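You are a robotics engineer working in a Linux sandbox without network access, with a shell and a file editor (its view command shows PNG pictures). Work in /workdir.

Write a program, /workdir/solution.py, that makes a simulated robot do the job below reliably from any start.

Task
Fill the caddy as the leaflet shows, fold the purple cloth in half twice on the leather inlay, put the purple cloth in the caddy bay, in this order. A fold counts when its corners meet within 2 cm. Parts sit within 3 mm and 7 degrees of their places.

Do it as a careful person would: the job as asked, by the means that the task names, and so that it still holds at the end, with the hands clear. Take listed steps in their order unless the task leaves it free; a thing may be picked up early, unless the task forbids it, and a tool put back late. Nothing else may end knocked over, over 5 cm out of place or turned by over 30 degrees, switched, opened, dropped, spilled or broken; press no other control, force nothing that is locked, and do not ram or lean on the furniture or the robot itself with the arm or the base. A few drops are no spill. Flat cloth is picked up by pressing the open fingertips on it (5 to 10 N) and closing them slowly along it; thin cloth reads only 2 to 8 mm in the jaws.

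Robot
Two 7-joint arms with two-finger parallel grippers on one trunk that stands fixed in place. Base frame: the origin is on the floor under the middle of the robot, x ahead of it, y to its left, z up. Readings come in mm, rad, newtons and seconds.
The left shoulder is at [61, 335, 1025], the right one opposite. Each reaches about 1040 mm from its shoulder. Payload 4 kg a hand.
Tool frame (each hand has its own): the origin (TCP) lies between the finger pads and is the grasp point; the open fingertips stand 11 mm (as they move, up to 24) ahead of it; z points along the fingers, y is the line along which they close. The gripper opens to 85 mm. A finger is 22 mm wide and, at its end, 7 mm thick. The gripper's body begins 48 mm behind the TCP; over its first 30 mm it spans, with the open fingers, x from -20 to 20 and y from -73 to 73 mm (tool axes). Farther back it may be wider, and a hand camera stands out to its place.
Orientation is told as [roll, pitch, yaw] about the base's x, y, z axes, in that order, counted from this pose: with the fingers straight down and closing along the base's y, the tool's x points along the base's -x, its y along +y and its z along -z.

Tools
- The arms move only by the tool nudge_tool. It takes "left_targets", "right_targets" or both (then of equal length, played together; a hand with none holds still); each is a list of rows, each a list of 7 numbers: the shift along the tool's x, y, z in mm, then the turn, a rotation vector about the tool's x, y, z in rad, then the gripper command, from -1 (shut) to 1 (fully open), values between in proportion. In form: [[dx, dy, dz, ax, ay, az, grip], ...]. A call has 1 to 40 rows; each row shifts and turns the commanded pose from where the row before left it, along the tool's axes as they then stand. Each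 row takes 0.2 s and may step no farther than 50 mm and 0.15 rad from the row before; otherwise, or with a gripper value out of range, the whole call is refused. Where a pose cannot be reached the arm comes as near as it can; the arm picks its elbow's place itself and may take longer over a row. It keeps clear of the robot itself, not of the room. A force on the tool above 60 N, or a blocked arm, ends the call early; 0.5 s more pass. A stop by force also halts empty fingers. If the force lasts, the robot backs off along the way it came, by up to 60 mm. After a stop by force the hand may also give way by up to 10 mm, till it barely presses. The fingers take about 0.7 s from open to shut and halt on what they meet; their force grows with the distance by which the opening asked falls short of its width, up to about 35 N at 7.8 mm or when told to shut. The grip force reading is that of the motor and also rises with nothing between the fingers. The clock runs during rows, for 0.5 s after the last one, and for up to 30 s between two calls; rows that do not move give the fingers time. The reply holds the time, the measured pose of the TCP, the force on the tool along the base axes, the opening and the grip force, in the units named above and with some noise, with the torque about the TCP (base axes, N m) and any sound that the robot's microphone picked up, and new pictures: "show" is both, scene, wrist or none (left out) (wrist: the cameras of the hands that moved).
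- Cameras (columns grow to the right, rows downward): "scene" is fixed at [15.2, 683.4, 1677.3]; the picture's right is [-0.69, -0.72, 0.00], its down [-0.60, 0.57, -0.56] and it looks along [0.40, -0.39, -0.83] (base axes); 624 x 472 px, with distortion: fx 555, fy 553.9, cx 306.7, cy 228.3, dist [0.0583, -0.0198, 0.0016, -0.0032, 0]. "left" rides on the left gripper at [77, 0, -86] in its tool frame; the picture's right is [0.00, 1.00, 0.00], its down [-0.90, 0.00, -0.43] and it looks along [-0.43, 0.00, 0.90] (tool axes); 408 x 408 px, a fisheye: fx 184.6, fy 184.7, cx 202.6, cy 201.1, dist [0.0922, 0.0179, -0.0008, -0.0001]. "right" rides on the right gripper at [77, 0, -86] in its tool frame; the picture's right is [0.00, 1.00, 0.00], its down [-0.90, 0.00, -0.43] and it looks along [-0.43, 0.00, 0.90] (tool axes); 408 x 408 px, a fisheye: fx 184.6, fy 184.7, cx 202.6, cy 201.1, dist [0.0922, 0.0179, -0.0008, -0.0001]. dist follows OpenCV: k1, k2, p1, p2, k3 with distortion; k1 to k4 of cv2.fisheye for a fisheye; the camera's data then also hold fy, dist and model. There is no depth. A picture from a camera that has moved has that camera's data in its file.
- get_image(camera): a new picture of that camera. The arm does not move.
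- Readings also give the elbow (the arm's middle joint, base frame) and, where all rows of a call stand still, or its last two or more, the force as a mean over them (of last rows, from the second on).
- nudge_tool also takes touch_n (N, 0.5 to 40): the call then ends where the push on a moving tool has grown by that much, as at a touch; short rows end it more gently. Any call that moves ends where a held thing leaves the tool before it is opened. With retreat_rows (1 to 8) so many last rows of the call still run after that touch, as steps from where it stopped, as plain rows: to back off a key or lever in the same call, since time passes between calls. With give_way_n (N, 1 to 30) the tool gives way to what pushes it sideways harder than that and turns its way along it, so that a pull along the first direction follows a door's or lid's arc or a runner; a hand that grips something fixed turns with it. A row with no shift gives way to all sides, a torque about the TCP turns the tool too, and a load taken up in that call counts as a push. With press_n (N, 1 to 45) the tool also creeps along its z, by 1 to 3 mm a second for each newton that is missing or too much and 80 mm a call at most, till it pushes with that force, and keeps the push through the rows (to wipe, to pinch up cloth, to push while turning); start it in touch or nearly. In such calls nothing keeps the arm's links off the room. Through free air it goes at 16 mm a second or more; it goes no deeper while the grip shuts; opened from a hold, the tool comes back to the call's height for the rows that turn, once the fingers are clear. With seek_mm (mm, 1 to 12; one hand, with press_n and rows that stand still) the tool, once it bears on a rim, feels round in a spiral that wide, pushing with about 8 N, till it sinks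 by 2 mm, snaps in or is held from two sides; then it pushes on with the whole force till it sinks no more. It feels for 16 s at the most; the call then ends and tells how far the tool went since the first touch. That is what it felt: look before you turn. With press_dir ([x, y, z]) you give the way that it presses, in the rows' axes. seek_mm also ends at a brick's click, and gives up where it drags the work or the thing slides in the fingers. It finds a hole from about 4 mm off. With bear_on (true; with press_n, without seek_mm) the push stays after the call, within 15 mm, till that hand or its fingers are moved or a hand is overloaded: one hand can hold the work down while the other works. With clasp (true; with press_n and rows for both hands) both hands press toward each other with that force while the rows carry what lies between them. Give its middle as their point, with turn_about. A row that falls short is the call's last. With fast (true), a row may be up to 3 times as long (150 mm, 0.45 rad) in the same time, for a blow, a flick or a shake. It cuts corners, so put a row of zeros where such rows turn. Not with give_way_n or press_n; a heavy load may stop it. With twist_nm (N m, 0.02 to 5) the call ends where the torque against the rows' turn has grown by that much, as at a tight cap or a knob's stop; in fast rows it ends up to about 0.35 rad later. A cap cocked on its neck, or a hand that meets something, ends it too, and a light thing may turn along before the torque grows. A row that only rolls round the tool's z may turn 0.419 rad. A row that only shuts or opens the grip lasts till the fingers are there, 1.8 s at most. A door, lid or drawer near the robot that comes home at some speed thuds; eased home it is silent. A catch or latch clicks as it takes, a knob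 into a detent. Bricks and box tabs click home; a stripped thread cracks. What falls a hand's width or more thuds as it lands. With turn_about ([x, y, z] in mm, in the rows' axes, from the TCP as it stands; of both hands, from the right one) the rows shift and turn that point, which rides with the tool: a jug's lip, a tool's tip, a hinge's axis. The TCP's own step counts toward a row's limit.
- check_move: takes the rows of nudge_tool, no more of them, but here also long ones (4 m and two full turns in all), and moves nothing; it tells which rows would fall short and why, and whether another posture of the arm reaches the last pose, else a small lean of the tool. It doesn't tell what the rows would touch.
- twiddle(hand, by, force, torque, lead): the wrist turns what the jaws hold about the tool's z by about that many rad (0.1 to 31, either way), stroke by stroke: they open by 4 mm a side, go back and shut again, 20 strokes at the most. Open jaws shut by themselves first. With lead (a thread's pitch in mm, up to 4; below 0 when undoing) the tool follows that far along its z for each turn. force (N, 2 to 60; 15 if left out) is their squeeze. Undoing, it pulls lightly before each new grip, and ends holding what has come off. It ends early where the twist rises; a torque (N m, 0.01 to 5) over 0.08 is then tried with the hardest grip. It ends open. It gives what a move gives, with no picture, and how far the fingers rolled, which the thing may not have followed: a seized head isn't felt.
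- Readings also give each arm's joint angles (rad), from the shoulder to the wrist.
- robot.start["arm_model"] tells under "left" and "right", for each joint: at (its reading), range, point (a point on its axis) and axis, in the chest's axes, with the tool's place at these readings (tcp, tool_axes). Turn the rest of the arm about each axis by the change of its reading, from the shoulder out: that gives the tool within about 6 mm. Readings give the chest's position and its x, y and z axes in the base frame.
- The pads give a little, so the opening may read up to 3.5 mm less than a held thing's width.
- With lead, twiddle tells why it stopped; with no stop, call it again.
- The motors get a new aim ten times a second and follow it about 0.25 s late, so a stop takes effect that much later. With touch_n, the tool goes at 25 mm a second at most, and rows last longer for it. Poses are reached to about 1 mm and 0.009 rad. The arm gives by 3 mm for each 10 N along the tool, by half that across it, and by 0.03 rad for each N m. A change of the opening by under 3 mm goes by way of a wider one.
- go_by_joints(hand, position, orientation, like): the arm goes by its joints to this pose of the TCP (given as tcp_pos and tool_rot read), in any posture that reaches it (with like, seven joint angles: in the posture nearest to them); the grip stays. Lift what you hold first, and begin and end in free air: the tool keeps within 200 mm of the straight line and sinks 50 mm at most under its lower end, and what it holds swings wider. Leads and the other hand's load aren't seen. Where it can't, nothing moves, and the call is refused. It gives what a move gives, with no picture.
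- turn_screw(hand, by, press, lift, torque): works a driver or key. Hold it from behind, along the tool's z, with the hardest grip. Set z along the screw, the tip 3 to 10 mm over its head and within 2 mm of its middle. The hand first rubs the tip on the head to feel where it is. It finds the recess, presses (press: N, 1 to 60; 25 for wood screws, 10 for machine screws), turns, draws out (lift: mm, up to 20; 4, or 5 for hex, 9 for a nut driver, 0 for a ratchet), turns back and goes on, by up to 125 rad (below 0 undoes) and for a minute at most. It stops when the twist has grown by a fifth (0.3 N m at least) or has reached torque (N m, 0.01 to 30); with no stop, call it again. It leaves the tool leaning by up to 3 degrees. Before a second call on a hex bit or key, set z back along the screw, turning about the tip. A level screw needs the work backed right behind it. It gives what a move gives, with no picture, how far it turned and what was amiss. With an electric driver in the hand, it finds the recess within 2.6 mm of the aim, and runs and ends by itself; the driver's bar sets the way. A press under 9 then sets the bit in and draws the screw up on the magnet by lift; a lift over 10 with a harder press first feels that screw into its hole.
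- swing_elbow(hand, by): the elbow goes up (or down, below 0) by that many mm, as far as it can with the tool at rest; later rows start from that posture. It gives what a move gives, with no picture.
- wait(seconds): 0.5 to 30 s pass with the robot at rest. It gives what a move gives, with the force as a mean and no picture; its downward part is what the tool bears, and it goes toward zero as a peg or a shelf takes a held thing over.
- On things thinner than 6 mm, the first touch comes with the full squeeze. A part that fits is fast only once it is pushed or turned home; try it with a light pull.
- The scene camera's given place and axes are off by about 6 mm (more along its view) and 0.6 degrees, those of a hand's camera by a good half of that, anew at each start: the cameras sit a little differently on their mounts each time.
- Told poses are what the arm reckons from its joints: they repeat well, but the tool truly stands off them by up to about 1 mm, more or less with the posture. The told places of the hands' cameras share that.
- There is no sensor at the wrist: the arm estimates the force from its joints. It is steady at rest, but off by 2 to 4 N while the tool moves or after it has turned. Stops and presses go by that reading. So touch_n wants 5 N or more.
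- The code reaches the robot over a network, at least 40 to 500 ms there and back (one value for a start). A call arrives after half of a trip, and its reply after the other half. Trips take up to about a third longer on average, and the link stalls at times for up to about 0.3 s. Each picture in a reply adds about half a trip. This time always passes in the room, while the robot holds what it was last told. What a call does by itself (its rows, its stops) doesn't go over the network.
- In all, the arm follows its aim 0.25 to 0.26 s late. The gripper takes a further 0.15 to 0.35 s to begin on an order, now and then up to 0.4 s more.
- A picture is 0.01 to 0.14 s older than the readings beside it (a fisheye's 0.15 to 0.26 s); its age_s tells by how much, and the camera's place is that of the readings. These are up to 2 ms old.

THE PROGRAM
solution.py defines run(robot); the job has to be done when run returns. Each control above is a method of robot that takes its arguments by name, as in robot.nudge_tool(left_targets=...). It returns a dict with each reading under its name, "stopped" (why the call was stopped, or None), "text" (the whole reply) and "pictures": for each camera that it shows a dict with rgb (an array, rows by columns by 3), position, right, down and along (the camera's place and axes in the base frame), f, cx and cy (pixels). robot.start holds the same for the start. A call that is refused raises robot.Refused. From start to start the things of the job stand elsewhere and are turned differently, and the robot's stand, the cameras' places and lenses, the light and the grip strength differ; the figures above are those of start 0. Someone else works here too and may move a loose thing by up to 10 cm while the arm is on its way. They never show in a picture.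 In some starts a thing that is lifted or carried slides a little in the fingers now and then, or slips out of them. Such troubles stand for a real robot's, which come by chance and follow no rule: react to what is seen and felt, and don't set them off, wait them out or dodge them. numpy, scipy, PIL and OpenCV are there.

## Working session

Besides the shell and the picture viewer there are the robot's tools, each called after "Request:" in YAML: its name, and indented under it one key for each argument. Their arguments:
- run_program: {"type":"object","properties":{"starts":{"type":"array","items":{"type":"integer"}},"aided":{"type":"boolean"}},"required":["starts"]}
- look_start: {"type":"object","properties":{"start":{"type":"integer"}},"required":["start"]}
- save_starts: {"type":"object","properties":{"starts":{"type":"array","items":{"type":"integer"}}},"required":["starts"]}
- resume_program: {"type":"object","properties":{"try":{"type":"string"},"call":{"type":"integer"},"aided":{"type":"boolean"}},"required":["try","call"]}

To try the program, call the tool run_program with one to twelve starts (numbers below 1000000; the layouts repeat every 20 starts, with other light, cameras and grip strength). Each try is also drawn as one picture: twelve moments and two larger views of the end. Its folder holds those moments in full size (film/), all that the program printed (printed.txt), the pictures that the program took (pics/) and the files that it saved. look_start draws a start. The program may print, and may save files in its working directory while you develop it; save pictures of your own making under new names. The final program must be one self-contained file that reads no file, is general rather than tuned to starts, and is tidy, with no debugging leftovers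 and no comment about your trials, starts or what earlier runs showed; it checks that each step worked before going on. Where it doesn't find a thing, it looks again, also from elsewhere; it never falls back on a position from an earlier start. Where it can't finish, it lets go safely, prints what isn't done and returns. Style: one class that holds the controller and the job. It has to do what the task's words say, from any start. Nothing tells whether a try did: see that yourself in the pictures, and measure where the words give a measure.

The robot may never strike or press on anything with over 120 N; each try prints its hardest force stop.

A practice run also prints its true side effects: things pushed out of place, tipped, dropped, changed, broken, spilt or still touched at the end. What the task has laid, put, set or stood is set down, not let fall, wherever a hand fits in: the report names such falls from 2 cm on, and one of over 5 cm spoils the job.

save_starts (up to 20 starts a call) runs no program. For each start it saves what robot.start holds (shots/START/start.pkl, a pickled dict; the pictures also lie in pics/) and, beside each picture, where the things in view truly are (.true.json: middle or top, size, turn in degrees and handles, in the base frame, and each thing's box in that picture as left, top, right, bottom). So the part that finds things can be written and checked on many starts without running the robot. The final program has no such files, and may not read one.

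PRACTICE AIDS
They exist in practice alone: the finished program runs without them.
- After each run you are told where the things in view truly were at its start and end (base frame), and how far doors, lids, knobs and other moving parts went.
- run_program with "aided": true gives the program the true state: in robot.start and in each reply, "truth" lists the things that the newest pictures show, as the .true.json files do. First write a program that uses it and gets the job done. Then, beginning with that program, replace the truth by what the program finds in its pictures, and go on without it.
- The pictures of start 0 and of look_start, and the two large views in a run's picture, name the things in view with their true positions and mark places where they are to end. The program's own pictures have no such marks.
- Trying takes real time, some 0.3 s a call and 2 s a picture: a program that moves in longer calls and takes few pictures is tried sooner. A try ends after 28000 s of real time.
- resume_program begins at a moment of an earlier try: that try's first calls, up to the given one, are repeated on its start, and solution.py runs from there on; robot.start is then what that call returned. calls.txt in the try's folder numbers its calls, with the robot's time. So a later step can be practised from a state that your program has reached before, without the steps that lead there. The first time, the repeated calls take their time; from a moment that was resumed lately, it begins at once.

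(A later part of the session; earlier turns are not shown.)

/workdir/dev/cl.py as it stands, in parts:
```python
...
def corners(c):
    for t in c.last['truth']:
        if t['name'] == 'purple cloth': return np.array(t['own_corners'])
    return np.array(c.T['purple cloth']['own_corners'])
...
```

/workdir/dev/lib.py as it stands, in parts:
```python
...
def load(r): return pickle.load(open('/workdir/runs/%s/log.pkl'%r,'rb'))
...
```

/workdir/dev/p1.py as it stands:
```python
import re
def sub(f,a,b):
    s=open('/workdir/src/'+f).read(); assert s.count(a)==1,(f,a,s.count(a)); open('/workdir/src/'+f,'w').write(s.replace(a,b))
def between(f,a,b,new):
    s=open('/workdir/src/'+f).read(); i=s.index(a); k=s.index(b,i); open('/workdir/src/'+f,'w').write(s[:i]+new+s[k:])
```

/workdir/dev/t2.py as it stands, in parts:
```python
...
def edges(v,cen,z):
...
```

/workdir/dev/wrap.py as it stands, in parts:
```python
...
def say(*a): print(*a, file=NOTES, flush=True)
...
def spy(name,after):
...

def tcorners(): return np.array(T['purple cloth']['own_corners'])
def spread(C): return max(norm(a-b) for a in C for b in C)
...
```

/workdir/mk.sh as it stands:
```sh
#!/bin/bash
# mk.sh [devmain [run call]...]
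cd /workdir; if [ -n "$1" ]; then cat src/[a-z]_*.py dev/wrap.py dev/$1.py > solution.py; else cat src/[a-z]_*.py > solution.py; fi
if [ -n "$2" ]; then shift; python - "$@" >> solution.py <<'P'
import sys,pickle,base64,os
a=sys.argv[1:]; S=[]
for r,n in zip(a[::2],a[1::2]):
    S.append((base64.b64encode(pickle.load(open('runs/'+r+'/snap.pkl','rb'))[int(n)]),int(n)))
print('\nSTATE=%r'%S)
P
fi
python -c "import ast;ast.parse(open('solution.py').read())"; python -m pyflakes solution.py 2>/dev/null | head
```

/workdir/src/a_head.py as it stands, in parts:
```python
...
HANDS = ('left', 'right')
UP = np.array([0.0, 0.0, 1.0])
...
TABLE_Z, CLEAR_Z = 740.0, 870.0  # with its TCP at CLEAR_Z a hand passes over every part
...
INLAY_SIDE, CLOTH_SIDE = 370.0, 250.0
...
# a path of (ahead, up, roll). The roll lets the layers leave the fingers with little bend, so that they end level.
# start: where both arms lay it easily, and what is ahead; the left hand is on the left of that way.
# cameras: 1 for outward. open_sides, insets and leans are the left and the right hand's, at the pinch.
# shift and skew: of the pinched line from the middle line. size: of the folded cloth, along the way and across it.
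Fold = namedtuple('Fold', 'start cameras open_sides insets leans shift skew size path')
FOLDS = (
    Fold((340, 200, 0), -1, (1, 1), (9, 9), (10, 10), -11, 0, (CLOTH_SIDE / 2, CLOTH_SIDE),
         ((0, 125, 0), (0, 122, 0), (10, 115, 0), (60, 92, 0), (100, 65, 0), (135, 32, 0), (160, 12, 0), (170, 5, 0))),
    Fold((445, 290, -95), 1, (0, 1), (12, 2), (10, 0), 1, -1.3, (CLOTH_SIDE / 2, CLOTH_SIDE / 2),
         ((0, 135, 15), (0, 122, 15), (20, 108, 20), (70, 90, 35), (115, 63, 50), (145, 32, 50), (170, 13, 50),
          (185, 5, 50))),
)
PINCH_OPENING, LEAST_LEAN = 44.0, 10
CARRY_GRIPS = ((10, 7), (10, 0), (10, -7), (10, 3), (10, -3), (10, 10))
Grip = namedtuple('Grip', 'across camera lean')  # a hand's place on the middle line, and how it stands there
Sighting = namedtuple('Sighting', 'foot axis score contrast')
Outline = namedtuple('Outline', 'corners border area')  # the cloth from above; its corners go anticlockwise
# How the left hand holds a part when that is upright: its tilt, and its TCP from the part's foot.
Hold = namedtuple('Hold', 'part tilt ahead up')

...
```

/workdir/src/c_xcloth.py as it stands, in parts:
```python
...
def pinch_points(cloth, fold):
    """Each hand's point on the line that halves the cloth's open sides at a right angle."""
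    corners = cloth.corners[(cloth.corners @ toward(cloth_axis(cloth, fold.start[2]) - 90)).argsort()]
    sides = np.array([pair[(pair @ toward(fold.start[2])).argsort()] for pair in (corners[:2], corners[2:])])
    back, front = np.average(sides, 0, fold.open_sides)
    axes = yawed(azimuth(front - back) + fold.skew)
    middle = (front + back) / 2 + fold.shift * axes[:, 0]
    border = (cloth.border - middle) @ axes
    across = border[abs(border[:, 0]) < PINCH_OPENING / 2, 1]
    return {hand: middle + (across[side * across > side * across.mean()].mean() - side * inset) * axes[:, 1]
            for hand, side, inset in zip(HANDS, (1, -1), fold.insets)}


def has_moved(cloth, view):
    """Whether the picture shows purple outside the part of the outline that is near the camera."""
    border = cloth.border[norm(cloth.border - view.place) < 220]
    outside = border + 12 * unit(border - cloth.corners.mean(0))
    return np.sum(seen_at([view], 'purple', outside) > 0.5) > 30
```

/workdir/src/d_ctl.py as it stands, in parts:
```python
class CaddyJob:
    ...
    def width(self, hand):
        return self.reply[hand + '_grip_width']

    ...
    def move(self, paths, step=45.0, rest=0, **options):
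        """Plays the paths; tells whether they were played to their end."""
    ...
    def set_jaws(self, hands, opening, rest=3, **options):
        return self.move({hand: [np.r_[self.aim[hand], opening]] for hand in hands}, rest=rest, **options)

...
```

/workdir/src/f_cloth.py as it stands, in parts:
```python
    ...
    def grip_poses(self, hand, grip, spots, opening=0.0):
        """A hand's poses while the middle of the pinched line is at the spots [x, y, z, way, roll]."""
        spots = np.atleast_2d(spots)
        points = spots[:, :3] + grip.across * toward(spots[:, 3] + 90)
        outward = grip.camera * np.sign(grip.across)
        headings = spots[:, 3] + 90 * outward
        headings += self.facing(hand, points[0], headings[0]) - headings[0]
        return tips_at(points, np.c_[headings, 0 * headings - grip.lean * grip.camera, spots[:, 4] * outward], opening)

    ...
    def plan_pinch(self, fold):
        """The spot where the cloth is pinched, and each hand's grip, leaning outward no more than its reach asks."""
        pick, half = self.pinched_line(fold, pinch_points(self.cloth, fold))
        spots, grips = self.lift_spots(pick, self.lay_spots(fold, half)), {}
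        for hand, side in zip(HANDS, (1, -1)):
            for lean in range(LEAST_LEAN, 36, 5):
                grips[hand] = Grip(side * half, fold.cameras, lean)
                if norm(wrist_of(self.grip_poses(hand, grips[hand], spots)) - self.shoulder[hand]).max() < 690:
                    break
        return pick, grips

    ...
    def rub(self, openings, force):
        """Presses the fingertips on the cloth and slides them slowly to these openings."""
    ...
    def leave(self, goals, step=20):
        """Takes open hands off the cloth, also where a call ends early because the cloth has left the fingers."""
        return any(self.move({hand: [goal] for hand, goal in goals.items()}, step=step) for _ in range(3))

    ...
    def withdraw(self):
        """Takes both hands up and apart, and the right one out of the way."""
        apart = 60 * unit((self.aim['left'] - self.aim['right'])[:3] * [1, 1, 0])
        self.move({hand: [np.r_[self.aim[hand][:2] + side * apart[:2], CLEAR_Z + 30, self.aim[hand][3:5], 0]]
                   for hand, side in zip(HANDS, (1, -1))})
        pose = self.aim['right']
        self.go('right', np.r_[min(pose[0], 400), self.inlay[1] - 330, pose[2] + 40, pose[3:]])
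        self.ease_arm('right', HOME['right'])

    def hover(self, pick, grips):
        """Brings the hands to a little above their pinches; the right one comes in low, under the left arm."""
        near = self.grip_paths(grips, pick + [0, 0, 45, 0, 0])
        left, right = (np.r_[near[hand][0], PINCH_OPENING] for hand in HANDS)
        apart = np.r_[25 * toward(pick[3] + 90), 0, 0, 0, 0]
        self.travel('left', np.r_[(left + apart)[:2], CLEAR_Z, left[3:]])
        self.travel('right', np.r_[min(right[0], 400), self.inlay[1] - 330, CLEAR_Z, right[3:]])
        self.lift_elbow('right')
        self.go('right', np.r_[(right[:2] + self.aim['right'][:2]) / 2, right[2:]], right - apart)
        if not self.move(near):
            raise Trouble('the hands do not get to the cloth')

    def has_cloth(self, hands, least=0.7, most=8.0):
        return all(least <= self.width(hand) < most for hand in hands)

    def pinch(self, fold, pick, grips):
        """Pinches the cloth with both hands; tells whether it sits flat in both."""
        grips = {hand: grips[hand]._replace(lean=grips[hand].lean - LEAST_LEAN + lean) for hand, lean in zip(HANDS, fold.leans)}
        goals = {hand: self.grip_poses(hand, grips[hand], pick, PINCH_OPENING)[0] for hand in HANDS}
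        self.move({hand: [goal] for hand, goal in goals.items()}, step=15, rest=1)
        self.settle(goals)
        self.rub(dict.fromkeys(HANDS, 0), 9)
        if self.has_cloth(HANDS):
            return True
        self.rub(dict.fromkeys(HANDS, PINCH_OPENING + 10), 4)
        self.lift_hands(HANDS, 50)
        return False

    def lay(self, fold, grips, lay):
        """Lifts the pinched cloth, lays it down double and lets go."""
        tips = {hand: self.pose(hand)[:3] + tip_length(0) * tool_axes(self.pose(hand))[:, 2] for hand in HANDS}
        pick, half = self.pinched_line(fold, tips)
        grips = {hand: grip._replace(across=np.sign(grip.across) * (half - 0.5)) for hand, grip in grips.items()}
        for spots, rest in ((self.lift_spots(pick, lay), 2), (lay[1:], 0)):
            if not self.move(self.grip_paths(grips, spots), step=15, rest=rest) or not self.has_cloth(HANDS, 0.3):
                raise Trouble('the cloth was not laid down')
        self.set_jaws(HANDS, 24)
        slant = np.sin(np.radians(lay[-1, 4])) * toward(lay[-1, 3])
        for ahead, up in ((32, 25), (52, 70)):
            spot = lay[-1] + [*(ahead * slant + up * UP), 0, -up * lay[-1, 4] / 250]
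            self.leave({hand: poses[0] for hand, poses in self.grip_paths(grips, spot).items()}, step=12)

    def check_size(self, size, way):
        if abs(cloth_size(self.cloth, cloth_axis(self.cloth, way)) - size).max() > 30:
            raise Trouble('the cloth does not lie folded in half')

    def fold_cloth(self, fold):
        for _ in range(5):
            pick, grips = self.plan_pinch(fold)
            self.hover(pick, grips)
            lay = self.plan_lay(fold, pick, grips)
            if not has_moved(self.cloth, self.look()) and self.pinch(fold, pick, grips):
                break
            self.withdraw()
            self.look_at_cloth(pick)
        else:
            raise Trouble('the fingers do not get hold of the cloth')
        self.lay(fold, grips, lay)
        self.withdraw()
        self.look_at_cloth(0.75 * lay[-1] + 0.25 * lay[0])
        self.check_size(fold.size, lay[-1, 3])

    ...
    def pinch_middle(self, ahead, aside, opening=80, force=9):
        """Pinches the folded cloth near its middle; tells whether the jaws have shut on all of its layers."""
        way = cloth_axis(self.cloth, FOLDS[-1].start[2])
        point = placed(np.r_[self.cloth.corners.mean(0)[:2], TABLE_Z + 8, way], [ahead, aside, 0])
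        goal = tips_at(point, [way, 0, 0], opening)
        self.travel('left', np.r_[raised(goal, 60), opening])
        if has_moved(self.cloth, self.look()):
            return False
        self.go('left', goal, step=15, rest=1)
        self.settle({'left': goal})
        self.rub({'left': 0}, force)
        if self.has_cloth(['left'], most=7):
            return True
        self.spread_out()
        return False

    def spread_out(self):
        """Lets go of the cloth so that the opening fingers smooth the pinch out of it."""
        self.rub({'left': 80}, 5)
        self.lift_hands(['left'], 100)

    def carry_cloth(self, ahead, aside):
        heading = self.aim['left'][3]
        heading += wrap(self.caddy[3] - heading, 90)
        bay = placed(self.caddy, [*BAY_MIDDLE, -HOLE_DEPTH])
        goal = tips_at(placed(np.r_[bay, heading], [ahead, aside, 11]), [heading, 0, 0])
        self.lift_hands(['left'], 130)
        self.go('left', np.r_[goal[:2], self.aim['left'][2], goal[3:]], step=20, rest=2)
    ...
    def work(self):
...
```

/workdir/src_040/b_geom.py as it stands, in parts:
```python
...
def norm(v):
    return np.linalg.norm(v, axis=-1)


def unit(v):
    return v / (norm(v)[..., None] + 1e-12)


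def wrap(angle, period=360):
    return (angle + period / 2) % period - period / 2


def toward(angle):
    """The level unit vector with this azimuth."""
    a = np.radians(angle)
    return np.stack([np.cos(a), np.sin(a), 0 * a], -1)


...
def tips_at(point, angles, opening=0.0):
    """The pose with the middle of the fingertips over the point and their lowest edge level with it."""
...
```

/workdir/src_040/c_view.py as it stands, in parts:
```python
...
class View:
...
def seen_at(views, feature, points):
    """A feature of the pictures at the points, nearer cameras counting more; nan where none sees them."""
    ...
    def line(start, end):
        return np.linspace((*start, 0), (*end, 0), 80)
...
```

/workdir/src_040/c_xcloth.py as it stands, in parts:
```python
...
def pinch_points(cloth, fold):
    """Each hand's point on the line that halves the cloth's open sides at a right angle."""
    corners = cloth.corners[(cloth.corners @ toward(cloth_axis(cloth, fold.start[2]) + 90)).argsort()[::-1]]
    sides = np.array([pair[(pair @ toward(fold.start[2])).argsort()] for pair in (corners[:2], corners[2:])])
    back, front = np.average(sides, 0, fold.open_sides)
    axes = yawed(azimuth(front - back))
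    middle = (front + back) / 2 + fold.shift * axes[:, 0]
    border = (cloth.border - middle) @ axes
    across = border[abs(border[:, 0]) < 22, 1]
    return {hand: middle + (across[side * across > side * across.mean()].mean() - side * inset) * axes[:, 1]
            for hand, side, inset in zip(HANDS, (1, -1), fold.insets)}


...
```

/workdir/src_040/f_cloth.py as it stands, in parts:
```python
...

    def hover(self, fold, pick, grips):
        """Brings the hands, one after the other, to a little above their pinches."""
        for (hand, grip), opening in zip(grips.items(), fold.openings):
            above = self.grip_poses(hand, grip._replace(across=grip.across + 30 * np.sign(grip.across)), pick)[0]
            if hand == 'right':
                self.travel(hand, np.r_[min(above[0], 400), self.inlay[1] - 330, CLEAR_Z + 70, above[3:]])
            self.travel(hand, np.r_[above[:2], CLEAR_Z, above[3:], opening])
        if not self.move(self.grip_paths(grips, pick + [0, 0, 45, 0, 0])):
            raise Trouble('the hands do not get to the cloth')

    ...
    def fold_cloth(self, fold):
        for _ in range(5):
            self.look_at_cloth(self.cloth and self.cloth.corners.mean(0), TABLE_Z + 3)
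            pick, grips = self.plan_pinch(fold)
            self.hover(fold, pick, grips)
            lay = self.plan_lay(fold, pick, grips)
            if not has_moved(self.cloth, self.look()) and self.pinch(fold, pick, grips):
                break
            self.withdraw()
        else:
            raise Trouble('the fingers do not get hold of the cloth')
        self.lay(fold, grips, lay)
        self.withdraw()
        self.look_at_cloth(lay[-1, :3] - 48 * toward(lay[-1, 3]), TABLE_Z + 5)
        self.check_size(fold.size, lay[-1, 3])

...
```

```bash
cd /workdir && python - <<'P'
exec(open('/workdir/dev/p1.py').read())
s=open('src/c_xcloth.py').read(); s=s[:s.index('def has_moved')]+'''def has_moved(cloth, view):
    """Whether the outline fits the picture no better where it is than a little way off."""
    shifts = np.vstack([np.zeros(3), 12 * toward(np.arange(0, 360, 45)), 20 * toward(np.arange(0, 360, 30))])
    border = cloth.border[::4] + shifts[:, None]
    outward = 5 * unit(cloth.border[::4] - cloth.corners.mean(0))
    edge = seen_at([view], 'purple', border - outward) - seen_at([view], 'purple', border + outward)
    fits = np.nansum(edge * (norm(border - view.place) < 300), 1)
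    return fits[0] < fits[1:].max() + 5
'''
s=s.replace("abs(border[:, 0]) < PINCH_OPENING / 2","abs(border[:, 0]) < 22")
open('src/c_xcloth.py','w').write(s)
between('a_head.py',"# start: where both arms","CARRY_GRIPS",'''# start: where both arms lay it easily, and what is ahead; the left hand is on the left of that way.
# cameras: 1 for outward. shift and skew: of the pinched line from the middle line.
# size: of the folded cloth, along the way and across it.
Fold = namedtuple('Fold', 'start cameras shift skew size pinches path')
# A hand's pinch: whether the cloth is open on its side, how far in from the edge, and whether the hand rolls.
Pinch = namedtuple('Pinch', 'open_side inset opening lean rolls')
FOLDS = (
    Fold((340, 200, 0), -1, -4.5, 0, (CLOTH_SIDE / 2, CLOTH_SIDE),
         {'left': Pinch(True, 9, 44, 10, True), 'right': Pinch(True, 9, 44, 10, False)},
         ((0, 125, 0), (0, 122, 0), (10, 115, 5), (60, 92, 15), (100, 65, 25), (135, 32, 28), (160, 12, 28),
          (170, 5, 28))),
    Fold((445, 290, -95), 1, 1, -1.3, (CLOTH_SIDE / 2, CLOTH_SIDE / 2),
         {'left': Pinch(False, 12, 44, 10, True), 'right': Pinch(True, -4.5, 44, 0, True)},
         ((0, 135, 15), (0, 122, 15), (20, 108, 20), (70, 90, 35), (115, 63, 50), (145, 32, 50), (170, 13, 50),
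          (185, 5, 50))),
)
LEAST_LEAN = 10
''')
sub('a_head.py',"'across camera lean')  #","'across camera lean rolls')  #")
sub('c_xcloth.py',"np.average(sides, 0, fold.open_sides)","np.average(sides, 0, [fold.pinches[hand].open_side for hand in HANDS])")
sub('c_xcloth.py',"for hand, side, inset in zip(HANDS, (1, -1), fold.insets)}","for hand, side in zip(HANDS, (1, -1))}")
sub('c_xcloth.py',"    return {hand: middle + (across[side * across > side * across.mean()].mean() - side * inset) * axes[:, 1]",
"    edges = {side: across[side * across > side * across.mean()].mean() for side in (1, -1)}\n    return {hand: middle + (edges[side] - side * fold.pinches[hand].inset) * axes[:, 1]")
sub('f_cloth.py',"""        return tips_at(points, np.c_[headings, 0 * headings - grip.lean * grip.camera, spots[:, 4] * outward], opening)""",
"""        tilts, rolls = np.full(len(spots), -grip.lean * grip.camera), spots[:, 4] * outward * grip.rolls
        return tips_at(points, np.c_[headings, tilts, rolls], opening)""")
sub('f_cloth.py',"Grip(side * half, fold.cameras, lean)","Grip(side * half, fold.cameras, lean, fold.pinches[hand].rolls)")
sub('f_cloth.py',"def hover(self, pick, grips)","def hover(self, fold, pick, grips)")
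sub('f_cloth.py',"self.hover(pick, grips)","self.hover(fold, pick, grips)")
sub('f_cloth.py',"np.r_[near[hand][0], PINCH_OPENING]","np.r_[near[hand][0], fold.pinches[hand].opening]")
between('f_cloth.py',"        grips = {hand: grips[hand]._replace(lean","        self.move({hand: [goal] for hand, goal in goals.items()}, step=15, rest=1)",'''        goals = {}
        for hand, pinch in fold.pinches.items():
            grip = grips[hand]._replace(lean=grips[hand].lean - LEAST_LEAN + pinch.lean)
            goals[hand] = self.grip_poses(hand, grip, pick, pinch.opening)[0]
''')
sub('f_cloth.py',"self.rub(dict.fromkeys(HANDS, PINCH_OPENING + 10), 4)","self.rub({hand: pinch.opening + 10 for hand, pinch in fold.pinches.items()}, 4)")
between('f_cloth.py',"        slant = np.sin","    def check_size",'''        slant = np.sin(np.radians(lay[-1, 4])) * toward(lay[-1, 3])
        for ahead, up in ((32, 25), (52, 70)):
            spots = {hand: lay[-1] + [*(ahead * slant * grip.rolls + up * UP), 0, -up * lay[-1, 4] / 250]
                     for hand, grip in grips.items()}
            self.leave({hand: self.grip_poses(hand, grips[hand], spots[hand])[0] for hand in HANDS}, step=12)

''')
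between('f_cloth.py',"        self.rub({'left': 0}, force)","    def spread_out",'''        self.rub({'left': 0}, force)
        for roll in (35, -35, 35):
            if self.width('left') > 7:
                self.tip_ridge(np.r_[point[:2], TABLE_Z + 4], way, roll)
        if self.has_cloth(['left'], most=7):
            return True
        self.spread_out()
        return False

    def tip_ridge(self, point, way, roll):
        """Tips over a flat top of the gathered ridge, which holds the jaws apart, and shuts them again."""
        self.move({'left': [np.r_[tips_at(point, [way, 0, 0], 16), 16]]}, step=5, rest=3)
        self.move({'left': [tips_at(point, [way, 0, roll], 16)]}, step=8, rest=1)
        self.set_jaws(['left'], 0, rest=5)
        self.move({'left': [tips_at(point, [way, 0, 0])]}, step=8)

''')
s=open('dev/wrap.py').read()
s+='''
spy('tip_ridge',lambda j,o,*a:say('  tip_ridge',j.robot.n,a[2],'w',j.width('left')))
HM0=has_moved
def has_moved(c,v):
    o=HM0(c,v)
    if o: say('  has_moved!',JOB[0].robot.n,c.corners.mean(0),tcorners().mean(0))
    return o
def layout():
    c=T['purple cloth']['centre'][:2]; return int(np.argmin([norm(np.subtract(c,x)) for x in LAYOUTS]))
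'''
import json,glob
L=[]
for i in range(20):
    for f in glob.glob('shots/%d/pics/*scene*.true.json'%i)+glob.glob('shots/%d/*scene*.true.json'%i):
        d=json.load(open(f)); d=d if isinstance(d,list) else d.get('things',d)
        L.append([t for t in d if t['name']=='purple cloth'][0]['centre'][:2]); break
print(L)
s+='LAYOUTS=%r\n'%L
open('dev/wrap.py','w').write(s)
P
sed -n '/def pinch_middle/,/def spread_out/p' src/f_cloth.py
```

```text
[[504.0, 230.0], [422.0, 228.0], [503.0, 75.0], [521.0, 229.0], [546.0, 206.0], [580.0, 127.0], [472.0, 251.0], [583.0, 235.0], [422.0, 228.0], [394.0, 142.0], [580.0, 118.0], [494.0, 92.0], [434.0, 97.0], [572.0, 129.0], [583.0, 237.0], [571.0, 279.0], [465.0, 148.0], [622.0, 128.0], [566.0, 131.0], [427.0, 141.0]]
    def pinch_middle(self, ahead, aside, opening=80, force=9):
        """Pinches the folded cloth near its middle; tells whether the jaws have shut on all of its layers."""
        way = cloth_axis(self.cloth, FOLDS[-1].start[2])
        point = placed(np.r_[self.cloth.corners.mean(0)[:2], TABLE_Z + 8, way], [ahead, aside, 0])
        goal = tips_at(point, [way, 0, 0], opening)
        self.travel('left', np.r_[raised(goal, 60), opening])
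        if has_moved(self.cloth, self.look()):
            return False
        self.go('left', goal, step=15, rest=1)
        self.settle({'left': goal})
        self.rub({'left': 0}, force)
        for roll in (35, -35, 35):
            if self.width('left') > 7:
                self.tip_ridge(np.r_[point[:2], TABLE_Z + 4], way, roll)
        if self.has_cloth(['left'], most=7):
            return True
        self.spread_out()
        return False

    def tip_ridge(self, point, way, roll):
        """Tips over a flat top of the gathered ridge, which holds the jaws apart, and shuts them again."""
        self.move({'left': [np.r_[tips_at(point, [way, 0, 0], 16), 16]]}, step=5, rest=3)
        self.move({'left': [tips_at(point, [way, 0, roll], 16)]}, step=8, rest=1)
        self.set_jaws(['left'], 0, rest=5)
        self.move({'left': [tips_at(point, [way, 0, 0])]}, step=8)

    def spread_out(self):
```

```bash
cd /workdir && python - <<'P'
exec(open('/workdir/dev/p1.py').read())
between('f_cloth.py',"            count = max(1, int(min(abs(self.opening","            if self.move(paths, rest=3, press_n",'''            counts = {hand: max(1, int(abs(self.opening[hand] - last) / 3.7)) for hand, last in openings.items()}
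            rows = np.arange(-5, max(counts.values()) + 1)
            paths = {hand: [np.r_[self.aim[hand], np.interp(row, (0, counts[hand]), (self.opening[hand], last))]
                            for row in rows] for hand, last in openings.items()}
''')
open('dev/m25.py','w').write('''V={0:(1,44,-4.5),1:(1,19,-4.5),2:(1,19,-4.5),3:(0,19,-5),4:(1,44,-4.5),5:(1,19,-3),6:(1,44,-3),7:(1,19,-6),9:(1,44,-4.5),10:(1,19,-4.5),11:(0,19,-5)}
def main(j):
    v=V[layout()]; say('VARIANT',layout(),v)
    P=FOLDS[0].pinches; P['left']=P['left']._replace(rolls=bool(v[0]))
    P=FOLDS[1].pinches; P['right']=P['right']._replace(opening=v[1],inset=v[2])
    j.work()
''')
P
./mk.sh m25; cat dev/cn.sh
```

```text
#!/bin/bash
# cloth notes of a run number
for R in /workdir/runs/$1_*; do echo "== ${R##*/}"; grep -E "TROUBLE|STOP|MOVED|SOUND|set down|^cloth|  lay|rub|pinch_m|Error|^end|spy|^VAR" $R/notes.txt | grep -v "held thing left" | awk '/MOVED/{if(m++>2)next}1' | cut -c1-150; done
```

Request:
run_program:
  starts: [220,221,222,223,224,225,226,227,228,229,230,231]
  aided: true

```text
start 220: the program ran to its end; ended at 607 s after 260 calls; force stops 0; side effects: none; picture: runs/081_start220/film.png
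truly, at the start (base frame, mm): silver dip jar middle [591.0, 197.0, 766.0], turned -43.0 degrees; polish bottle middle [341.0, 130.0, 780.0], turned 1.0 degrees; rinse bottle middle [510.0, 53.0, 781.0], turned 138.0 degrees; rouge stick middle [397.0, 204.0, 770.0], turned 56.0 degrees; swab tube middle [470.0, -26.0, 776.0], turned 62.0 degrees; wax stick middle [513.0, 115.0, 771.0], turned 102.0 degrees; dusting brush middle [567.0, 41.0, 780.0], turned 160.0 degrees; purple cloth middle [505.0, 229.0, 740.0], its own corners [[379.0, 363.0, 741.0], [370.0, 113.0, 741.0], [622.0, 102.0, 741.0], [630.0, 350.0, 742.0]], 100% lying open; leather inlay top [520.0, 280.0, 740.0], turned -90.0 degrees; caddy bay top [459.0, 570.0, 745.0], turned -90.0 degrees; caddy middle [515.0, 570.0, 754.0], turned -90.0 degrees; grey goods tray middle [515.0, 5.0, 745.0], turned -90.0 degrees; silver care set leaflet middle [830.0, 221.0, 873.0], turned -91.0 degrees
truly, at the end (base frame, mm): silver dip jar middle [639.0, 630.0, 770.0], turned -50.0 degrees; polish bottle middle [641.0, 567.0, 785.0], turned -51.0 degrees; rinse bottle middle [640.0, 508.0, 782.0], turned 143.0 degrees; rouge stick middle [580.0, 636.0, 774.0], turned 45.0 degrees; swab tube middle [581.0, 588.0, 777.0], turned 39.0 degrees; wax stick middle [582.0, 543.0, 775.0], turned 119.0 degrees; dusting brush middle [580.0, 500.0, 781.0], turned 132.0 degrees; purple cloth middle [444.0, 572.0, 755.0], its own corners [[400.0, 637.0, 762.0], [441.0, 623.0, 745.0], [427.0, 631.0, 746.0], [420.0, 613.0, 745.0]], 21% lying open; leather inlay top [520.0, 280.0, 740.0], turned -90.0 degrees; caddy bay top [459.0, 570.0, 745.0], turned -90.0 degrees; caddy middle [515.0, 570.0, 754.0], turned -90.0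 degrees
The caddy is filled and the folded cloth lies in its bay.

start 221: the program ran to its end; ended at 583 s after 259 calls; force stops 0; side effects: none; picture: runs/081_start221/film.png
truly, at the start (base frame, mm): silver dip jar middle [315.0, 94.0, 765.0], turned -146.0 degrees; polish bottle middle [469.0, 126.0, 781.0], turned 57.0 degrees; rinse bottle middle [457.0, -129.0, 777.0], turned 115.0 degrees; rouge stick middle [281.0, -82.0, 773.0], turned -134.0 degrees; swab tube middle [557.0, -22.0, 776.0], turned 141.0 degrees; wax stick middle [341.0, -49.0, 774.0], turned -45.0 degrees; dusting brush middle [375.0, -237.0, 776.0], turned 149.0 degrees; purple cloth middle [422.0, 228.0, 740.0], its own corners [[294.0, 359.0, 741.0], [289.0, 110.0, 740.0], [542.0, 103.0, 741.0], [546.0, 352.0, 742.0]], 100% lying open; leather inlay top [420.0, 230.0, 740.0], turned -90.0 degrees; caddy bay top [359.0, 520.0, 745.0], turned -90.0 degrees; grey goods tray middle [415.0, -44.0, 745.0], turned -90.0 degrees; caddy middle [415.0, 520.0, 754.0], turned -90.0 degrees; silver care set leaflet middle [764.0, 305.0, 873.0], turned -85.0 degrees
truly, at the end (base frame, mm): silver dip jar middle [539.0, 580.0, 770.0], turned -151.0 degrees; polish bottle middle [541.0, 516.0, 785.0], turned 0.0 degrees; rinse bottle middle [541.0, 458.0, 782.0], turned 119.0 degrees; rouge stick middle [481.0, 586.0, 774.0], turned -131.0 degrees; swab tube middle [481.0, 538.0, 777.0], turned 112.0 degrees; wax stick middle [481.0, 493.0, 775.0], turned -15.0 degrees; dusting brush middle [482.0, 451.0, 781.0], turned 136.0 degrees; purple cloth middle [470.0, 191.0, 743.0], its own corners [[439.0, 318.0, 742.0], [424.0, 71.0, 741.0], [389.0, 89.0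, 741.0], [448.0, 325.0, 741.0]], 53% lying open; leather inlay top [420.0, 230.0, 740.0], turned -90.0 degrees; caddy bay top [359.0, 520.0, 745.0], turned -90.0 degrees; silver care set leaflet middle [764.0, 305.0, 873.0], turned -85.0 degrees; grey goods tray middle [415.0, -44.0, 745.0], turned -90.0 degrees; caddy middle [415.0, 520.0, 754.0], turned -90.0 degrees
Stopped: the cloth was not laid down. Not done: fold it again; put it in the bay.

start 222: the program ran to its end; ended at 817 s after 310 calls; force stops 0; side effects: none; picture: runs/081_start222/film.png
truly, at the start (base frame, mm): silver dip jar middle [406.0, -4.0, 766.0], turned -179.0 degrees; polish bottle middle [634.0, -130.0, 784.0], turned 123.0 degrees; rinse bottle middle [362.0, -277.0, 777.0], turned 143.0 degrees; rouge stick middle [363.0, -182.0, 773.0], turned -162.0 degrees; swab tube middle [667.0, 5.0, 772.0], turned -151.0 degrees; wax stick middle [500.0, -293.0, 770.0], turned -147.0 degrees; dusting brush middle [396.0, -104.0, 780.0], turned 11.0 degrees; purple cloth middle [503.0, 76.0, 740.0], its own corners [[376.0, 207.0, 741.0], [369.0, -42.0, 741.0], [622.0, -51.0, 741.0], [628.0, 198.0, 742.0]], 100% lying open; leather inlay top [520.0, 130.0, 740.0], turned -90.0 degrees; caddy bay top [458.0, 420.0, 745.0], turned -90.0 degrees; grey goods tray middle [498.0, -147.0, 745.0], turned -91.0 degrees; caddy middle [515.0, 420.0, 754.0], turned -90.0 degrees
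truly, at the end (base frame, mm): silver dip jar middle [639.0, 481.0, 770.0], turned 179.0 degrees; polish bottle middle [641.0, 418.0, 785.0], turned 80.0 degrees; rinse bottle middle [641.0, 359.0, 782.0], turned 144.0 degrees; rouge stick middle [582.0, 486.0, 774.0], turned -94.0 degrees; swab tube middle [582.0, 439.0, 777.0], turned 159.0 degrees; wax stick middle [582.0, 394.0, 775.0], turned -101.0 degrees; dusting brush middle [580.0, 351.0, 781.0], turned 102.0 degrees; purple cloth middle [466.0, 158.0, 742.0], its own corners [[436.0, 296.0, 742.0], [394.0, 53.0, 741.0], [402.0, 44.0, 741.0], [435.0, 287.0, 741.0]], 51% lying open; leather inlay top [520.0, 130.0, 740.0], turned -90.0 degrees; caddy bay top [458.0, 420.0, 745.0], turned -90.0 degrees; caddy middle [515.0, 420.0, 754.0], turned -90.0 degrees; grey goods tray middle [498.0, -147.0, 745.0], turned -91.0 degrees; silver care set leaflet middle [831.0, 213.0, 873.0], turned -83.0 degrees
Stopped: the fingers do not get hold of the cloth. Not done: fold it again; put it in the bay.

start 223: the program ran to its end; ended at 509 s after 234 calls; force stops 0; side effects: none; picture: runs/081_start223/film.png
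truly, at the start (base frame, mm): silver dip jar middle [530.0, -230.0, 765.0], turned -24.0 degrees; polish bottle middle [646.0, 100.0, 780.0], turned -132.0 degrees; rinse bottle middle [759.0, 2.0, 777.0], turned 112.0 degrees; rouge stick middle [450.0, -200.0, 769.0], turned 121.0 degrees; swab tube middle [333.0, 19.0, 772.0], turned 111.0 degrees; wax stick middle [527.0, -58.0, 774.0], turned 104.0 degrees; dusting brush middle [646.0, -16.0, 780.0], turned -81.0 degrees; purple cloth middle [522.0, 228.0, 740.0], its own corners [[394.0, 359.0, 741.0], [389.0, 110.0, 741.0], [642.0, 103.0, 740.0], [646.0, 352.0, 742.0]], 100% lying open; leather inlay top [520.0, 230.0, 740.0], turned -90.0 degrees; caddy bay top [459.0, 520.0, 745.0], turned -90.0 degrees; caddy middle [515.0, 520.0, 754.0], turned -90.0 degrees; silver care set leaflet middle [869.0, 289.0, 873.0], turned -104.0 degrees
truly, at the end (base frame, mm): silver dip jar middle [639.0, 580.0, 770.0], turned -26.0 degrees; polish bottle middle [641.0, 518.0, 785.0], turned 162.0 degrees; rinse bottle middle [640.0, 459.0, 782.0], turned 75.0 degrees; rouge stick middle [581.0, 586.0, 774.0], turned 141.0 degrees; swab tube middle [581.0, 539.0, 777.0], turned 75.0 degrees; wax stick middle [580.0, 494.0, 775.0], turned 130.0 degrees; dusting brush middle [580.0, 450.0, 781.0], turned -8.0 degrees; purple cloth middle [465.0, 205.0, 743.0], its own corners [[418.0, 337.0, 742.0], [398.0, 90.0, 741.0], [411.0, 85.0, 741.0], [423.0, 332.0, 741.0]], 50% lying open; leather inlay top [520.0, 230.0, 740.0], turned -90.0 degrees; caddy bay top [459.0, 520.0, 745.0], turned -90.0 degrees; grey goods tray middle [515.0, -45.0, 745.0], turned -90.0 degrees; caddy middle [515.0, 520.0, 754.0], turned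 -90.0 degrees; silver care set leaflet middle [869.0, 289.0, 873.0], turned -104.0 degrees
Stopped: the cloth was not laid down. Not done: fold it again; put it in the bay.

start 224: the program ran to its end; ended at 494 s after 237 calls; force stops 0; side effects: none; picture: runs/081_start224/film.png
truly, at the start (base frame, mm): silver dip jar middle [395.0, 97.0, 765.0], turned 7.0 degrees; polish bottle middle [562.0, -178.0, 780.0], turned -68.0 degrees; rinse bottle middle [558.0, 99.0, 778.0], turned 170.0 degrees; rouge stick middle [392.0, 12.0, 773.0], turned -128.0 degrees; swab tube middle [639.0, 164.0, 773.0], turned -56.0 degrees; wax stick middle [427.0, -41.0, 774.0], turned -137.0 degrees; dusting brush middle [484.0, 7.0, 780.0], turned -77.0 degrees; purple cloth middle [546.0, 206.0, 740.0], its own corners [[385.0, 292.0, 741.0], [456.0, 53.0, 741.0], [698.0, 122.0, 741.0], [627.0, 361.0, 742.0]], 100% lying open; leather inlay top [520.0, 230.0, 740.0], turned -90.0 degrees; caddy bay top [459.0, 520.0, 745.0], turned -90.0 degrees; grey goods tray middle [492.0, -39.0, 745.0], turned -90.0 degrees; caddy middle [515.0, 520.0, 754.0], turned -90.0 degrees
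truly, at the end (base frame, mm): silver dip jar middle [639.0, 579.0, 770.0], turned 6.0 degrees; polish bottle middle [641.0, 517.0, 785.0], turned -126.0 degrees; rinse bottle middle [641.0, 458.0, 782.0], turned 178.0 degrees; rouge stick middle [581.0, 586.0, 774.0], turned -119.0 degrees; swab tube middle [581.0, 538.0, 777.0], turned -108.0 degrees; wax stick middle [581.0, 494.0, 775.0], turned -134.0 degrees; dusting brush middle [580.0, 451.0, 781.0], turned 4.0 degrees; purple cloth middle [459.0, 524.0, 753.0], its own corners [[402.0, 589.0, 749.0], [405.0, 577.0, 746.0], [414.0, 586.0, 746.0], [411.0, 587.0, 747.0]], 25% lying open; leather inlay top [520.0, 230.0, 740.0], turned -90.0 degrees; caddy bay top [459.0, 520.0, 745.0], turned -90.0 degrees; caddy middle [515.0, 520.0, 754.0], turned -90.0 degrees
The caddy is filled and the folded cloth lies in its bay.

start 225: the program ran to its end; ended at 627 s after 296 calls; force stops 0; side effects: none; picture: runs/081_start225/film.png
truly, at the start (base frame, mm): silver dip jar middle [776.0, -57.0, 765.0], turned -7.0 degrees; polish bottle middle [453.0, -70.0, 784.0], turned -68.0 degrees; rinse bottle middle [548.0, -198.0, 777.0], turned -89.0 degrees; rouge stick middle [370.0, -169.0, 769.0], turned -134.0 degrees; swab tube middle [388.0, -38.0, 772.0], turned -109.0 degrees; wax stick middle [645.0, -82.0, 774.0], turned 52.0 degrees; dusting brush middle [716.0, 121.0, 776.0], turned -76.0 degrees; purple cloth middle [580.0, 127.0, 740.0], its own corners [[445.0, 250.0, 741.0], [454.0, 1.0, 741.0], [706.0, 8.0, 741.0], [697.0, 256.0, 742.0]], 100% lying open; leather inlay top [570.0, 180.0, 740.0], turned -90.0 degrees; caddy bay top [509.0, 470.0, 745.0], turned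 -90.0 degrees; grey goods tray middle [565.0, -95.0, 745.0], turned -90.0 degrees; caddy middle [565.0, 470.0, 754.0], turned -90.0 degrees
truly, at the end (base frame, mm): silver dip jar middle [689.0, 530.0, 770.0], turned -6.0 degrees; polish bottle middle [691.0, 466.0, 785.0], turned -117.0 degrees; rinse bottle middle [692.0, 408.0, 782.0], turned -115.0 degrees; rouge stick middle [632.0, 536.0, 774.0], turned -114.0 degrees; swab tube middle [630.0, 489.0, 777.0], turned -164.0 degrees; wax stick middle [630.0, 443.0, 775.0], turned 72.0 degrees; dusting brush middle [630.0, 400.0, 781.0], turned -111.0 degrees; purple cloth middle [485.0, 210.0, 742.0], its own corners [[434.0, 343.0, 742.0], [419.0, 93.0, 742.0], [422.0, 93.0, 741.0], [441.0, 338.0, 741.0]], 52% lying open; leather inlay top [570.0, 180.0, 740.0], turned -90.0 degrees; caddy bay top [508.0, 470.0, 745.0], turned -90.0 degrees; caddy middle [565.0, 470.0, 754.0], turned -90.0 degrees; grey goods tray middle [565.0, -95.0, 745.0], turned -90.0 degrees
Stopped: the fingers do not get hold of the cloth. Not done: fold it again; put it in the bay.

start 226: the program ran to its end; ended at 561 s after 268 calls; force stops 0; side effects: none; picture: runs/081_start226/film.png
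truly, at the start (base frame, mm): silver dip jar middle [429.0, 116.0, 765.0], turned -97.0 degrees; polish bottle middle [512.0, -31.0, 784.0], turned -177.0 degrees; rinse bottle middle [608.0, -1.0, 781.0], turned 150.0 degrees; rouge stick middle [414.0, 27.0, 773.0], turned -171.0 degrees; swab tube middle [375.0, -144.0, 772.0], turned -132.0 degrees; wax stick middle [362.0, -49.0, 774.0], turned 126.0 degrees; dusting brush middle [469.0, 27.0, 780.0], turned 104.0 degrees; purple cloth middle [472.0, 251.0, 740.0], its own corners [[353.0, 390.0, 741.0], [333.0, 142.0, 741.0], [584.0, 118.0, 741.0], [604.0, 366.0, 742.0]], 100% lying open; leather inlay top [470.0, 280.0, 740.0], turned -90.0 degrees; caddy bay top [409.0, 570.0, 745.0], turned -90.0 degrees; caddy middle [465.0, 570.0, 754.0], turned -90.0 degrees
truly, at the end (base frame, mm): silver dip jar middle [588.0, 630.0, 770.0], turned -99.0 degrees; polish bottle middle [592.0, 566.0, 785.0], turned 142.0 degrees; rinse bottle middle [591.0, 508.0, 782.0], turned 155.0 degrees; rouge stick middle [532.0, 636.0, 774.0], turned 179.0 degrees; swab tube middle [531.0, 588.0, 777.0], turned -150.0 degrees; wax stick middle [531.0, 543.0, 775.0], turned 157.0 degrees; dusting brush middle [531.0, 500.0, 781.0], turned 176.0 degrees; purple cloth middle [398.0, 575.0, 751.0], its own corners [[345.0, 638.0, 749.0], [343.0, 631.0, 746.0], [351.0, 639.0, 747.0], [349.0, 642.0, 747.0]], 25% lying open; leather inlay top [470.0, 280.0, 740.0], turned -90.0 degrees; caddy bay top [409.0, 570.0, 745.0], turned -90.0 degrees; caddy middle [465.0, 570.0, 754.0], turned -90.0 degrees
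Looking again: the left hand did not get there: stopped in row 4 (left hand): the held thing left the tool; the commanded pose is now the measured one.
The caddy is filled and the folded cloth lies in its bay.

start 227: the program ran to its end; ended at 811 s after 311 calls; force stops 0; side effects: none; picture: runs/081_start227/film.png
truly, at the start (base frame, mm): silver dip jar middle [546.0, 80.0, 765.0], turned 39.0 degrees; polish bottle middle [414.0, -145.0, 780.0], turned 62.0 degrees; rinse bottle middle [444.0, -1.0, 781.0], turned -11.0 degrees; rouge stick middle [530.0, -163.0, 769.0], turned -5.0 degrees; swab tube middle [344.0, 130.0, 772.0], turned -26.0 degrees; wax stick middle [320.0, -91.0, 770.0], turned -119.0 degrees; dusting brush middle [717.0, 20.0, 776.0], turned 35.0 degrees; purple cloth middle [583.0, 235.0, 740.0], its own corners [[432.0, 338.0, 741.0], [476.0, 93.0, 741.0], [725.0, 135.0, 741.0], [681.0, 380.0, 742.0]], 100% lying open; leather inlay top [520.0, 230.0, 740.0], turned -90.0 degrees; caddy bay top [459.0, 520.0, 745.0], turned -90.0 degrees; caddy middle [515.0, 520.0, 754.0], turned -90.0 degrees; grey goods tray middle [515.0, -45.0, 745.0], turned -90.0 degrees
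truly, at the end (base frame, mm): silver dip jar middle [639.0, 586.0, 770.0], turned 48.0 degrees; polish bottle middle [640.0, 523.0, 785.0], turned 9.0 degrees; rinse bottle middle [640.0, 463.0, 782.0], turned -18.0 degrees; rouge stick middle [581.0, 593.0, 774.0], turned 22.0 degrees; swab tube middle [580.0, 546.0, 777.0], turned -58.0 degrees; wax stick middle [579.0, 500.0, 775.0], turned -89.0 degrees; dusting brush middle [578.0, 457.0, 781.0], turned 118.0 degrees; purple cloth middle [469.0, 204.0, 743.0], its own corners [[412.0, 332.0, 742.0], [423.0, 82.0, 742.0], [424.0, 79.0, 741.0], [410.0, 323.0, 741.0]], 50% lying open; leather inlay top [520.0, 230.0, 740.0], turned -90.0 degrees; caddy bay top [457.0, 528.0, 745.0], turned -90.0 degrees; grey goods tray middle [515.0, -45.0, 745.0], turned -90.0 degrees; caddy middle [513.0, 527.0, 754.0], turned -90.0 degrees
Stopped: the fingers do not get hold of the cloth. Not done: fold it again; put it in the bay.

start 228: the program ran to its end; ended at 533 s after 261 calls; force stops 0; side effects: none; picture: runs/081_start228/film.png
truly, at the start (base frame, mm): silver dip jar middle [445.0, -189.0, 765.0], turned 156.0 degrees; polish bottle middle [399.0, 60.0, 780.0], turned 91.0 degrees; rinse bottle middle [267.0, 188.0, 777.0], turned -26.0 degrees; rouge stick middle [385.0, -64.0, 773.0], turned 25.0 degrees; swab tube middle [504.0, 141.0, 773.0], turned 110.0 degrees; wax stick middle [447.0, -73.0, 774.0], turned -45.0 degrees; dusting brush middle [490.0, -64.0, 780.0], turned 142.0 degrees; purple cloth middle [422.0, 228.0, 740.0], its own corners [[294.0, 359.0, 741.0], [289.0, 110.0, 741.0], [542.0, 103.0, 741.0], [546.0, 352.0, 742.0]], 100% lying open; leather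 inlay top [420.0, 230.0, 740.0], turned -90.0 degrees; caddy bay top [359.0, 520.0, 745.0], turned -90.0 degrees; caddy middle [415.0, 520.0, 754.0], turned -90.0 degrees; grey goods tray middle [415.0, -45.0, 745.0], turned -90.0 degrees
truly, at the end (base frame, mm): silver dip jar middle [539.0, 580.0, 770.0], turned 162.0 degrees; polish bottle middle [399.0, 60.0, 780.0], turned 91.0 degrees; rinse bottle middle [267.0, 188.0, 777.0], turned -26.0 degrees; rouge stick middle [385.0, -64.0, 773.0], turned 25.0 degrees; swab tube middle [504.0, 141.0, 773.0], turned 110.0 degrees; wax stick middle [447.0, -73.0, 774.0], turned -45.0 degrees; dusting brush middle [490.0, -64.0, 780.0], turned 142.0 degrees; purple cloth middle [422.0, 228.0, 740.0], its own corners [[294.0, 359.0, 741.0], [289.0, 110.0, 741.0], [542.0, 103.0, 741.0], [546.0, 352.0, 742.0]], 100% lying open; leather inlay top [420.0, 230.0, 740.0], turned -90.0 degrees; caddy middle [415.0, 520.0, 754.0], turned -90.0 degrees; silver care set leaflet middle [759.0, 219.0, 873.0], turned -102.0 degrees
Looking again: the left hand did not get there: out of reach.
Looking again: the left hand did not get there: out of reach.
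Looking again: the left hand did not get there: out of reach.
Looking again: the left hand did not get there: out of reach.
Looking again: the left hand did not get there: out of reach.
Looking again: the left hand did not get there: out of reach.
Looking again: the left hand did not get there: out of reach.
Looking again: the left hand did not get there: out of reach.
Stopped: not all parts went in. Not done: fill the caddy; find the cloth; fold the cloth once; fold it again; put it in the bay.

start 229: the program ran to its end; ended at 492 s after 233 calls; force stops 0; side effects: none; picture: runs/081_start229/film.png
truly, at the start (base frame, mm): silver dip jar middle [430.0, 55.0, 766.0], turned -124.0 degrees; polish bottle middle [585.0, 36.0, 780.0], turned -55.0 degrees; rinse bottle middle [410.0, -277.0, 777.0], turned 171.0 degrees; rouge stick middle [334.0, -119.0, 773.0], turned -28.0 degrees; swab tube middle [242.0, -19.0, 772.0], turned -53.0 degrees; wax stick middle [475.0, -51.0, 774.0], turned 131.0 degrees; dusting brush middle [242.0, -161.0, 776.0], turned -127.0 degrees; purple cloth middle [394.0, 142.0, 740.0], its own corners [[275.0, 281.0, 741.0], [255.0, 32.0, 741.0], [506.0, 10.0, 741.0], [526.0, 258.0, 742.0]], 100% lying open; leather inlay top [420.0, 180.0, 740.0], turned -90.0 degrees; caddy bay top [358.0, 470.0, 745.0], turned -90.0 degrees; grey goods tray middle [415.0, -95.0, 745.0], turned -90.0 degrees; caddy middle [415.0, 470.0, 754.0], turned -90.0 degrees; silver care set leaflet middle [738.0, 164.0, 873.0], turned -87.0 degrees
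truly, at the end (base frame, mm): silver dip jar middle [539.0, 530.0, 770.0], turned -126.0 degrees; polish bottle middle [541.0, 467.0, 785.0], turned 20.0 degrees; rinse bottle middle [541.0, 408.0, 782.0], turned 150.0 degrees; rouge stick middle [481.0, 536.0, 774.0], turned -20.0 degrees; swab tube middle [480.0, 489.0, 777.0], turned -61.0 degrees; wax stick middle [481.0, 444.0, 775.0], turned 172.0 degrees; dusting brush middle [480.0, 402.0, 781.0], turned -17.0 degrees; purple cloth middle [358.0, 469.0, 750.0], its own corners [[301.0, 533.0, 748.0], [313.0, 531.0, 746.0], [314.0, 533.0, 746.0], [310.0, 535.0, 747.0]], 26% lying open; leather inlay top [420.0, 180.0, 740.0], turned -90.0 degrees; caddy bay top [358.0, 470.0, 745.0], turned -90.0 degrees; caddy middle [415.0, 470.0, 754.0], turned -90.0 degrees
The caddy is filled and the folded cloth lies in its bay.

start 230: the program ran to its end; ended at 551 s after 232 calls; force stops 0; side effects: none; picture: runs/081_start230/film.png
truly, at the start (base frame, mm): silver dip jar middle [321.0, -196.0, 765.0], turned 103.0 degrees; polish bottle middle [481.0, 4.0, 781.0], turned -25.0 degrees; rinse bottle middle [420.0, -127.0, 781.0], turned -12.0 degrees; rouge stick middle [607.0, 28.0, 770.0], turned 55.0 degrees; swab tube middle [591.0, -105.0, 776.0], turned 128.0 degrees; wax stick middle [678.0, -4.0, 770.0], turned 111.0 degrees; dusting brush middle [503.0, -149.0, 780.0], turned 77.0 degrees; purple cloth middle [580.0, 118.0, 740.0], its own corners [[426.0, 217.0, 741.0], [477.0, -27.0, 741.0], [725.0, 22.0, 741.0], [674.0, 266.0, 742.0]], 100% lying open; leather inlay top [520.0, 130.0, 740.0], turned -90.0 degrees; caddy bay top [458.0, 420.0, 745.0], turned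 -90.0 degrees; grey goods tray middle [515.0, -145.0, 745.0], turned -90.0 degrees; caddy middle [515.0, 420.0, 754.0], turned -90.0 degrees; silver care set leaflet middle [855.0, 158.0, 873.0], turned -88.0 degrees
truly, at the end (base frame, mm): silver dip jar middle [638.0, 480.0, 770.0], turned 106.0 degrees; polish bottle middle [642.0, 417.0, 785.0], turned -69.0 degrees; rinse bottle middle [642.0, 359.0, 782.0], turned -18.0 degrees; rouge stick middle [580.0, 486.0, 774.0], turned 56.0 degrees; swab tube middle [582.0, 437.0, 777.0], turned 73.0 degrees; wax stick middle [581.0, 394.0, 775.0], turned 116.0 degrees; dusting brush middle [580.0, 352.0, 781.0], turned 156.0 degrees; purple cloth middle [468.0, 162.0, 743.0], its own corners [[429.0, 296.0, 742.0], [400.0, 48.0, 742.0], [400.0, 49.0, 741.0], [435.0, 293.0, 741.0]], 51% lying open; leather inlay top [520.0, 130.0, 740.0], turned -90.0 degrees; caddy bay top [458.0, 420.0, 745.0], turned -90.0 degrees; caddy middle [515.0, 420.0, 754.0], turned -90.0 degrees; grey goods tray middle [515.0, -145.0, 745.0], turned -90.0 degrees; silver care set leaflet middle [855.0, 158.0, 873.0], turned -88.0 degrees
Stopped: the cloth was not laid down. Not done: fold it again; put it in the bay.

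start 231: the program ran to its end; ended at 692 s after 332 calls; force stops 0; side effects: none; picture: runs/081_start231/film.png
truly, at the start (base frame, mm): silver dip jar middle [406.0, -244.0, 765.0], turned 44.0 degrees; polish bottle middle [510.0, -1.0, 781.0], turned 64.0 degrees; rinse bottle middle [758.0, -111.0, 777.0], turned 111.0 degrees; rouge stick middle [654.0, 27.0, 769.0], turned 37.0 degrees; swab tube middle [457.0, -152.0, 776.0], turned -178.0 degrees; wax stick middle [318.0, -88.0, 770.0], turned 23.0 degrees; dusting brush middle [612.0, -152.0, 780.0], turned -75.0 degrees; purple cloth middle [494.0, 92.0, 740.0], its own corners [[373.0, 228.0, 741.0], [357.0, -21.0, 741.0], [609.0, -39.0, 741.0], [624.0, 209.0, 742.0]], 100% lying open; leather inlay top [520.0, 130.0, 740.0], turned -90.0 degrees; caddy bay top [458.0, 420.0, 745.0], turned -90.0 degrees; grey goods tray middle [515.0, -145.0, 745.0], turned -90.0 degrees; caddy middle [515.0, 420.0, 754.0], turned -90.0 degrees
truly, at the end (base frame, mm): silver dip jar middle [639.0, 480.0, 770.0], turned 45.0 degrees; polish bottle middle [641.0, 417.0, 785.0], turned 11.0 degrees; rinse bottle middle [641.0, 357.0, 782.0], turned 160.0 degrees; rouge stick middle [582.0, 487.0, 774.0], turned 35.0 degrees; swab tube middle [581.0, 439.0, 777.0], turned 172.0 degrees; wax stick middle [580.0, 392.0, 775.0], turned 61.0 degrees; dusting brush middle [580.0, 352.0, 781.0], turned -107.0 degrees; purple cloth middle [463.0, 155.0, 741.0], its own corners [[393.0, 277.0, 742.0], [414.0, 28.0, 742.0], [414.0, 33.0, 741.0], [400.0, 275.0, 741.0]], 52% lying open; leather inlay top [520.0, 130.0, 740.0], turned -90.0 degrees; caddy bay top [458.0, 420.0, 745.0], turned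 -90.0 degrees; caddy middle [515.0, 420.0, 754.0], turned -90.0 degrees; grey goods tray middle [515.0, -145.0, 745.0], turned -90.0 degrees
Looking again: the left hand did not get there: stopped in row 4 (left hand): the held thing left the tool; the commanded pose is now the measured one.
Stopped: the fingers do not get hold of the cloth. Not done: fold it again; put it in the bay.
```

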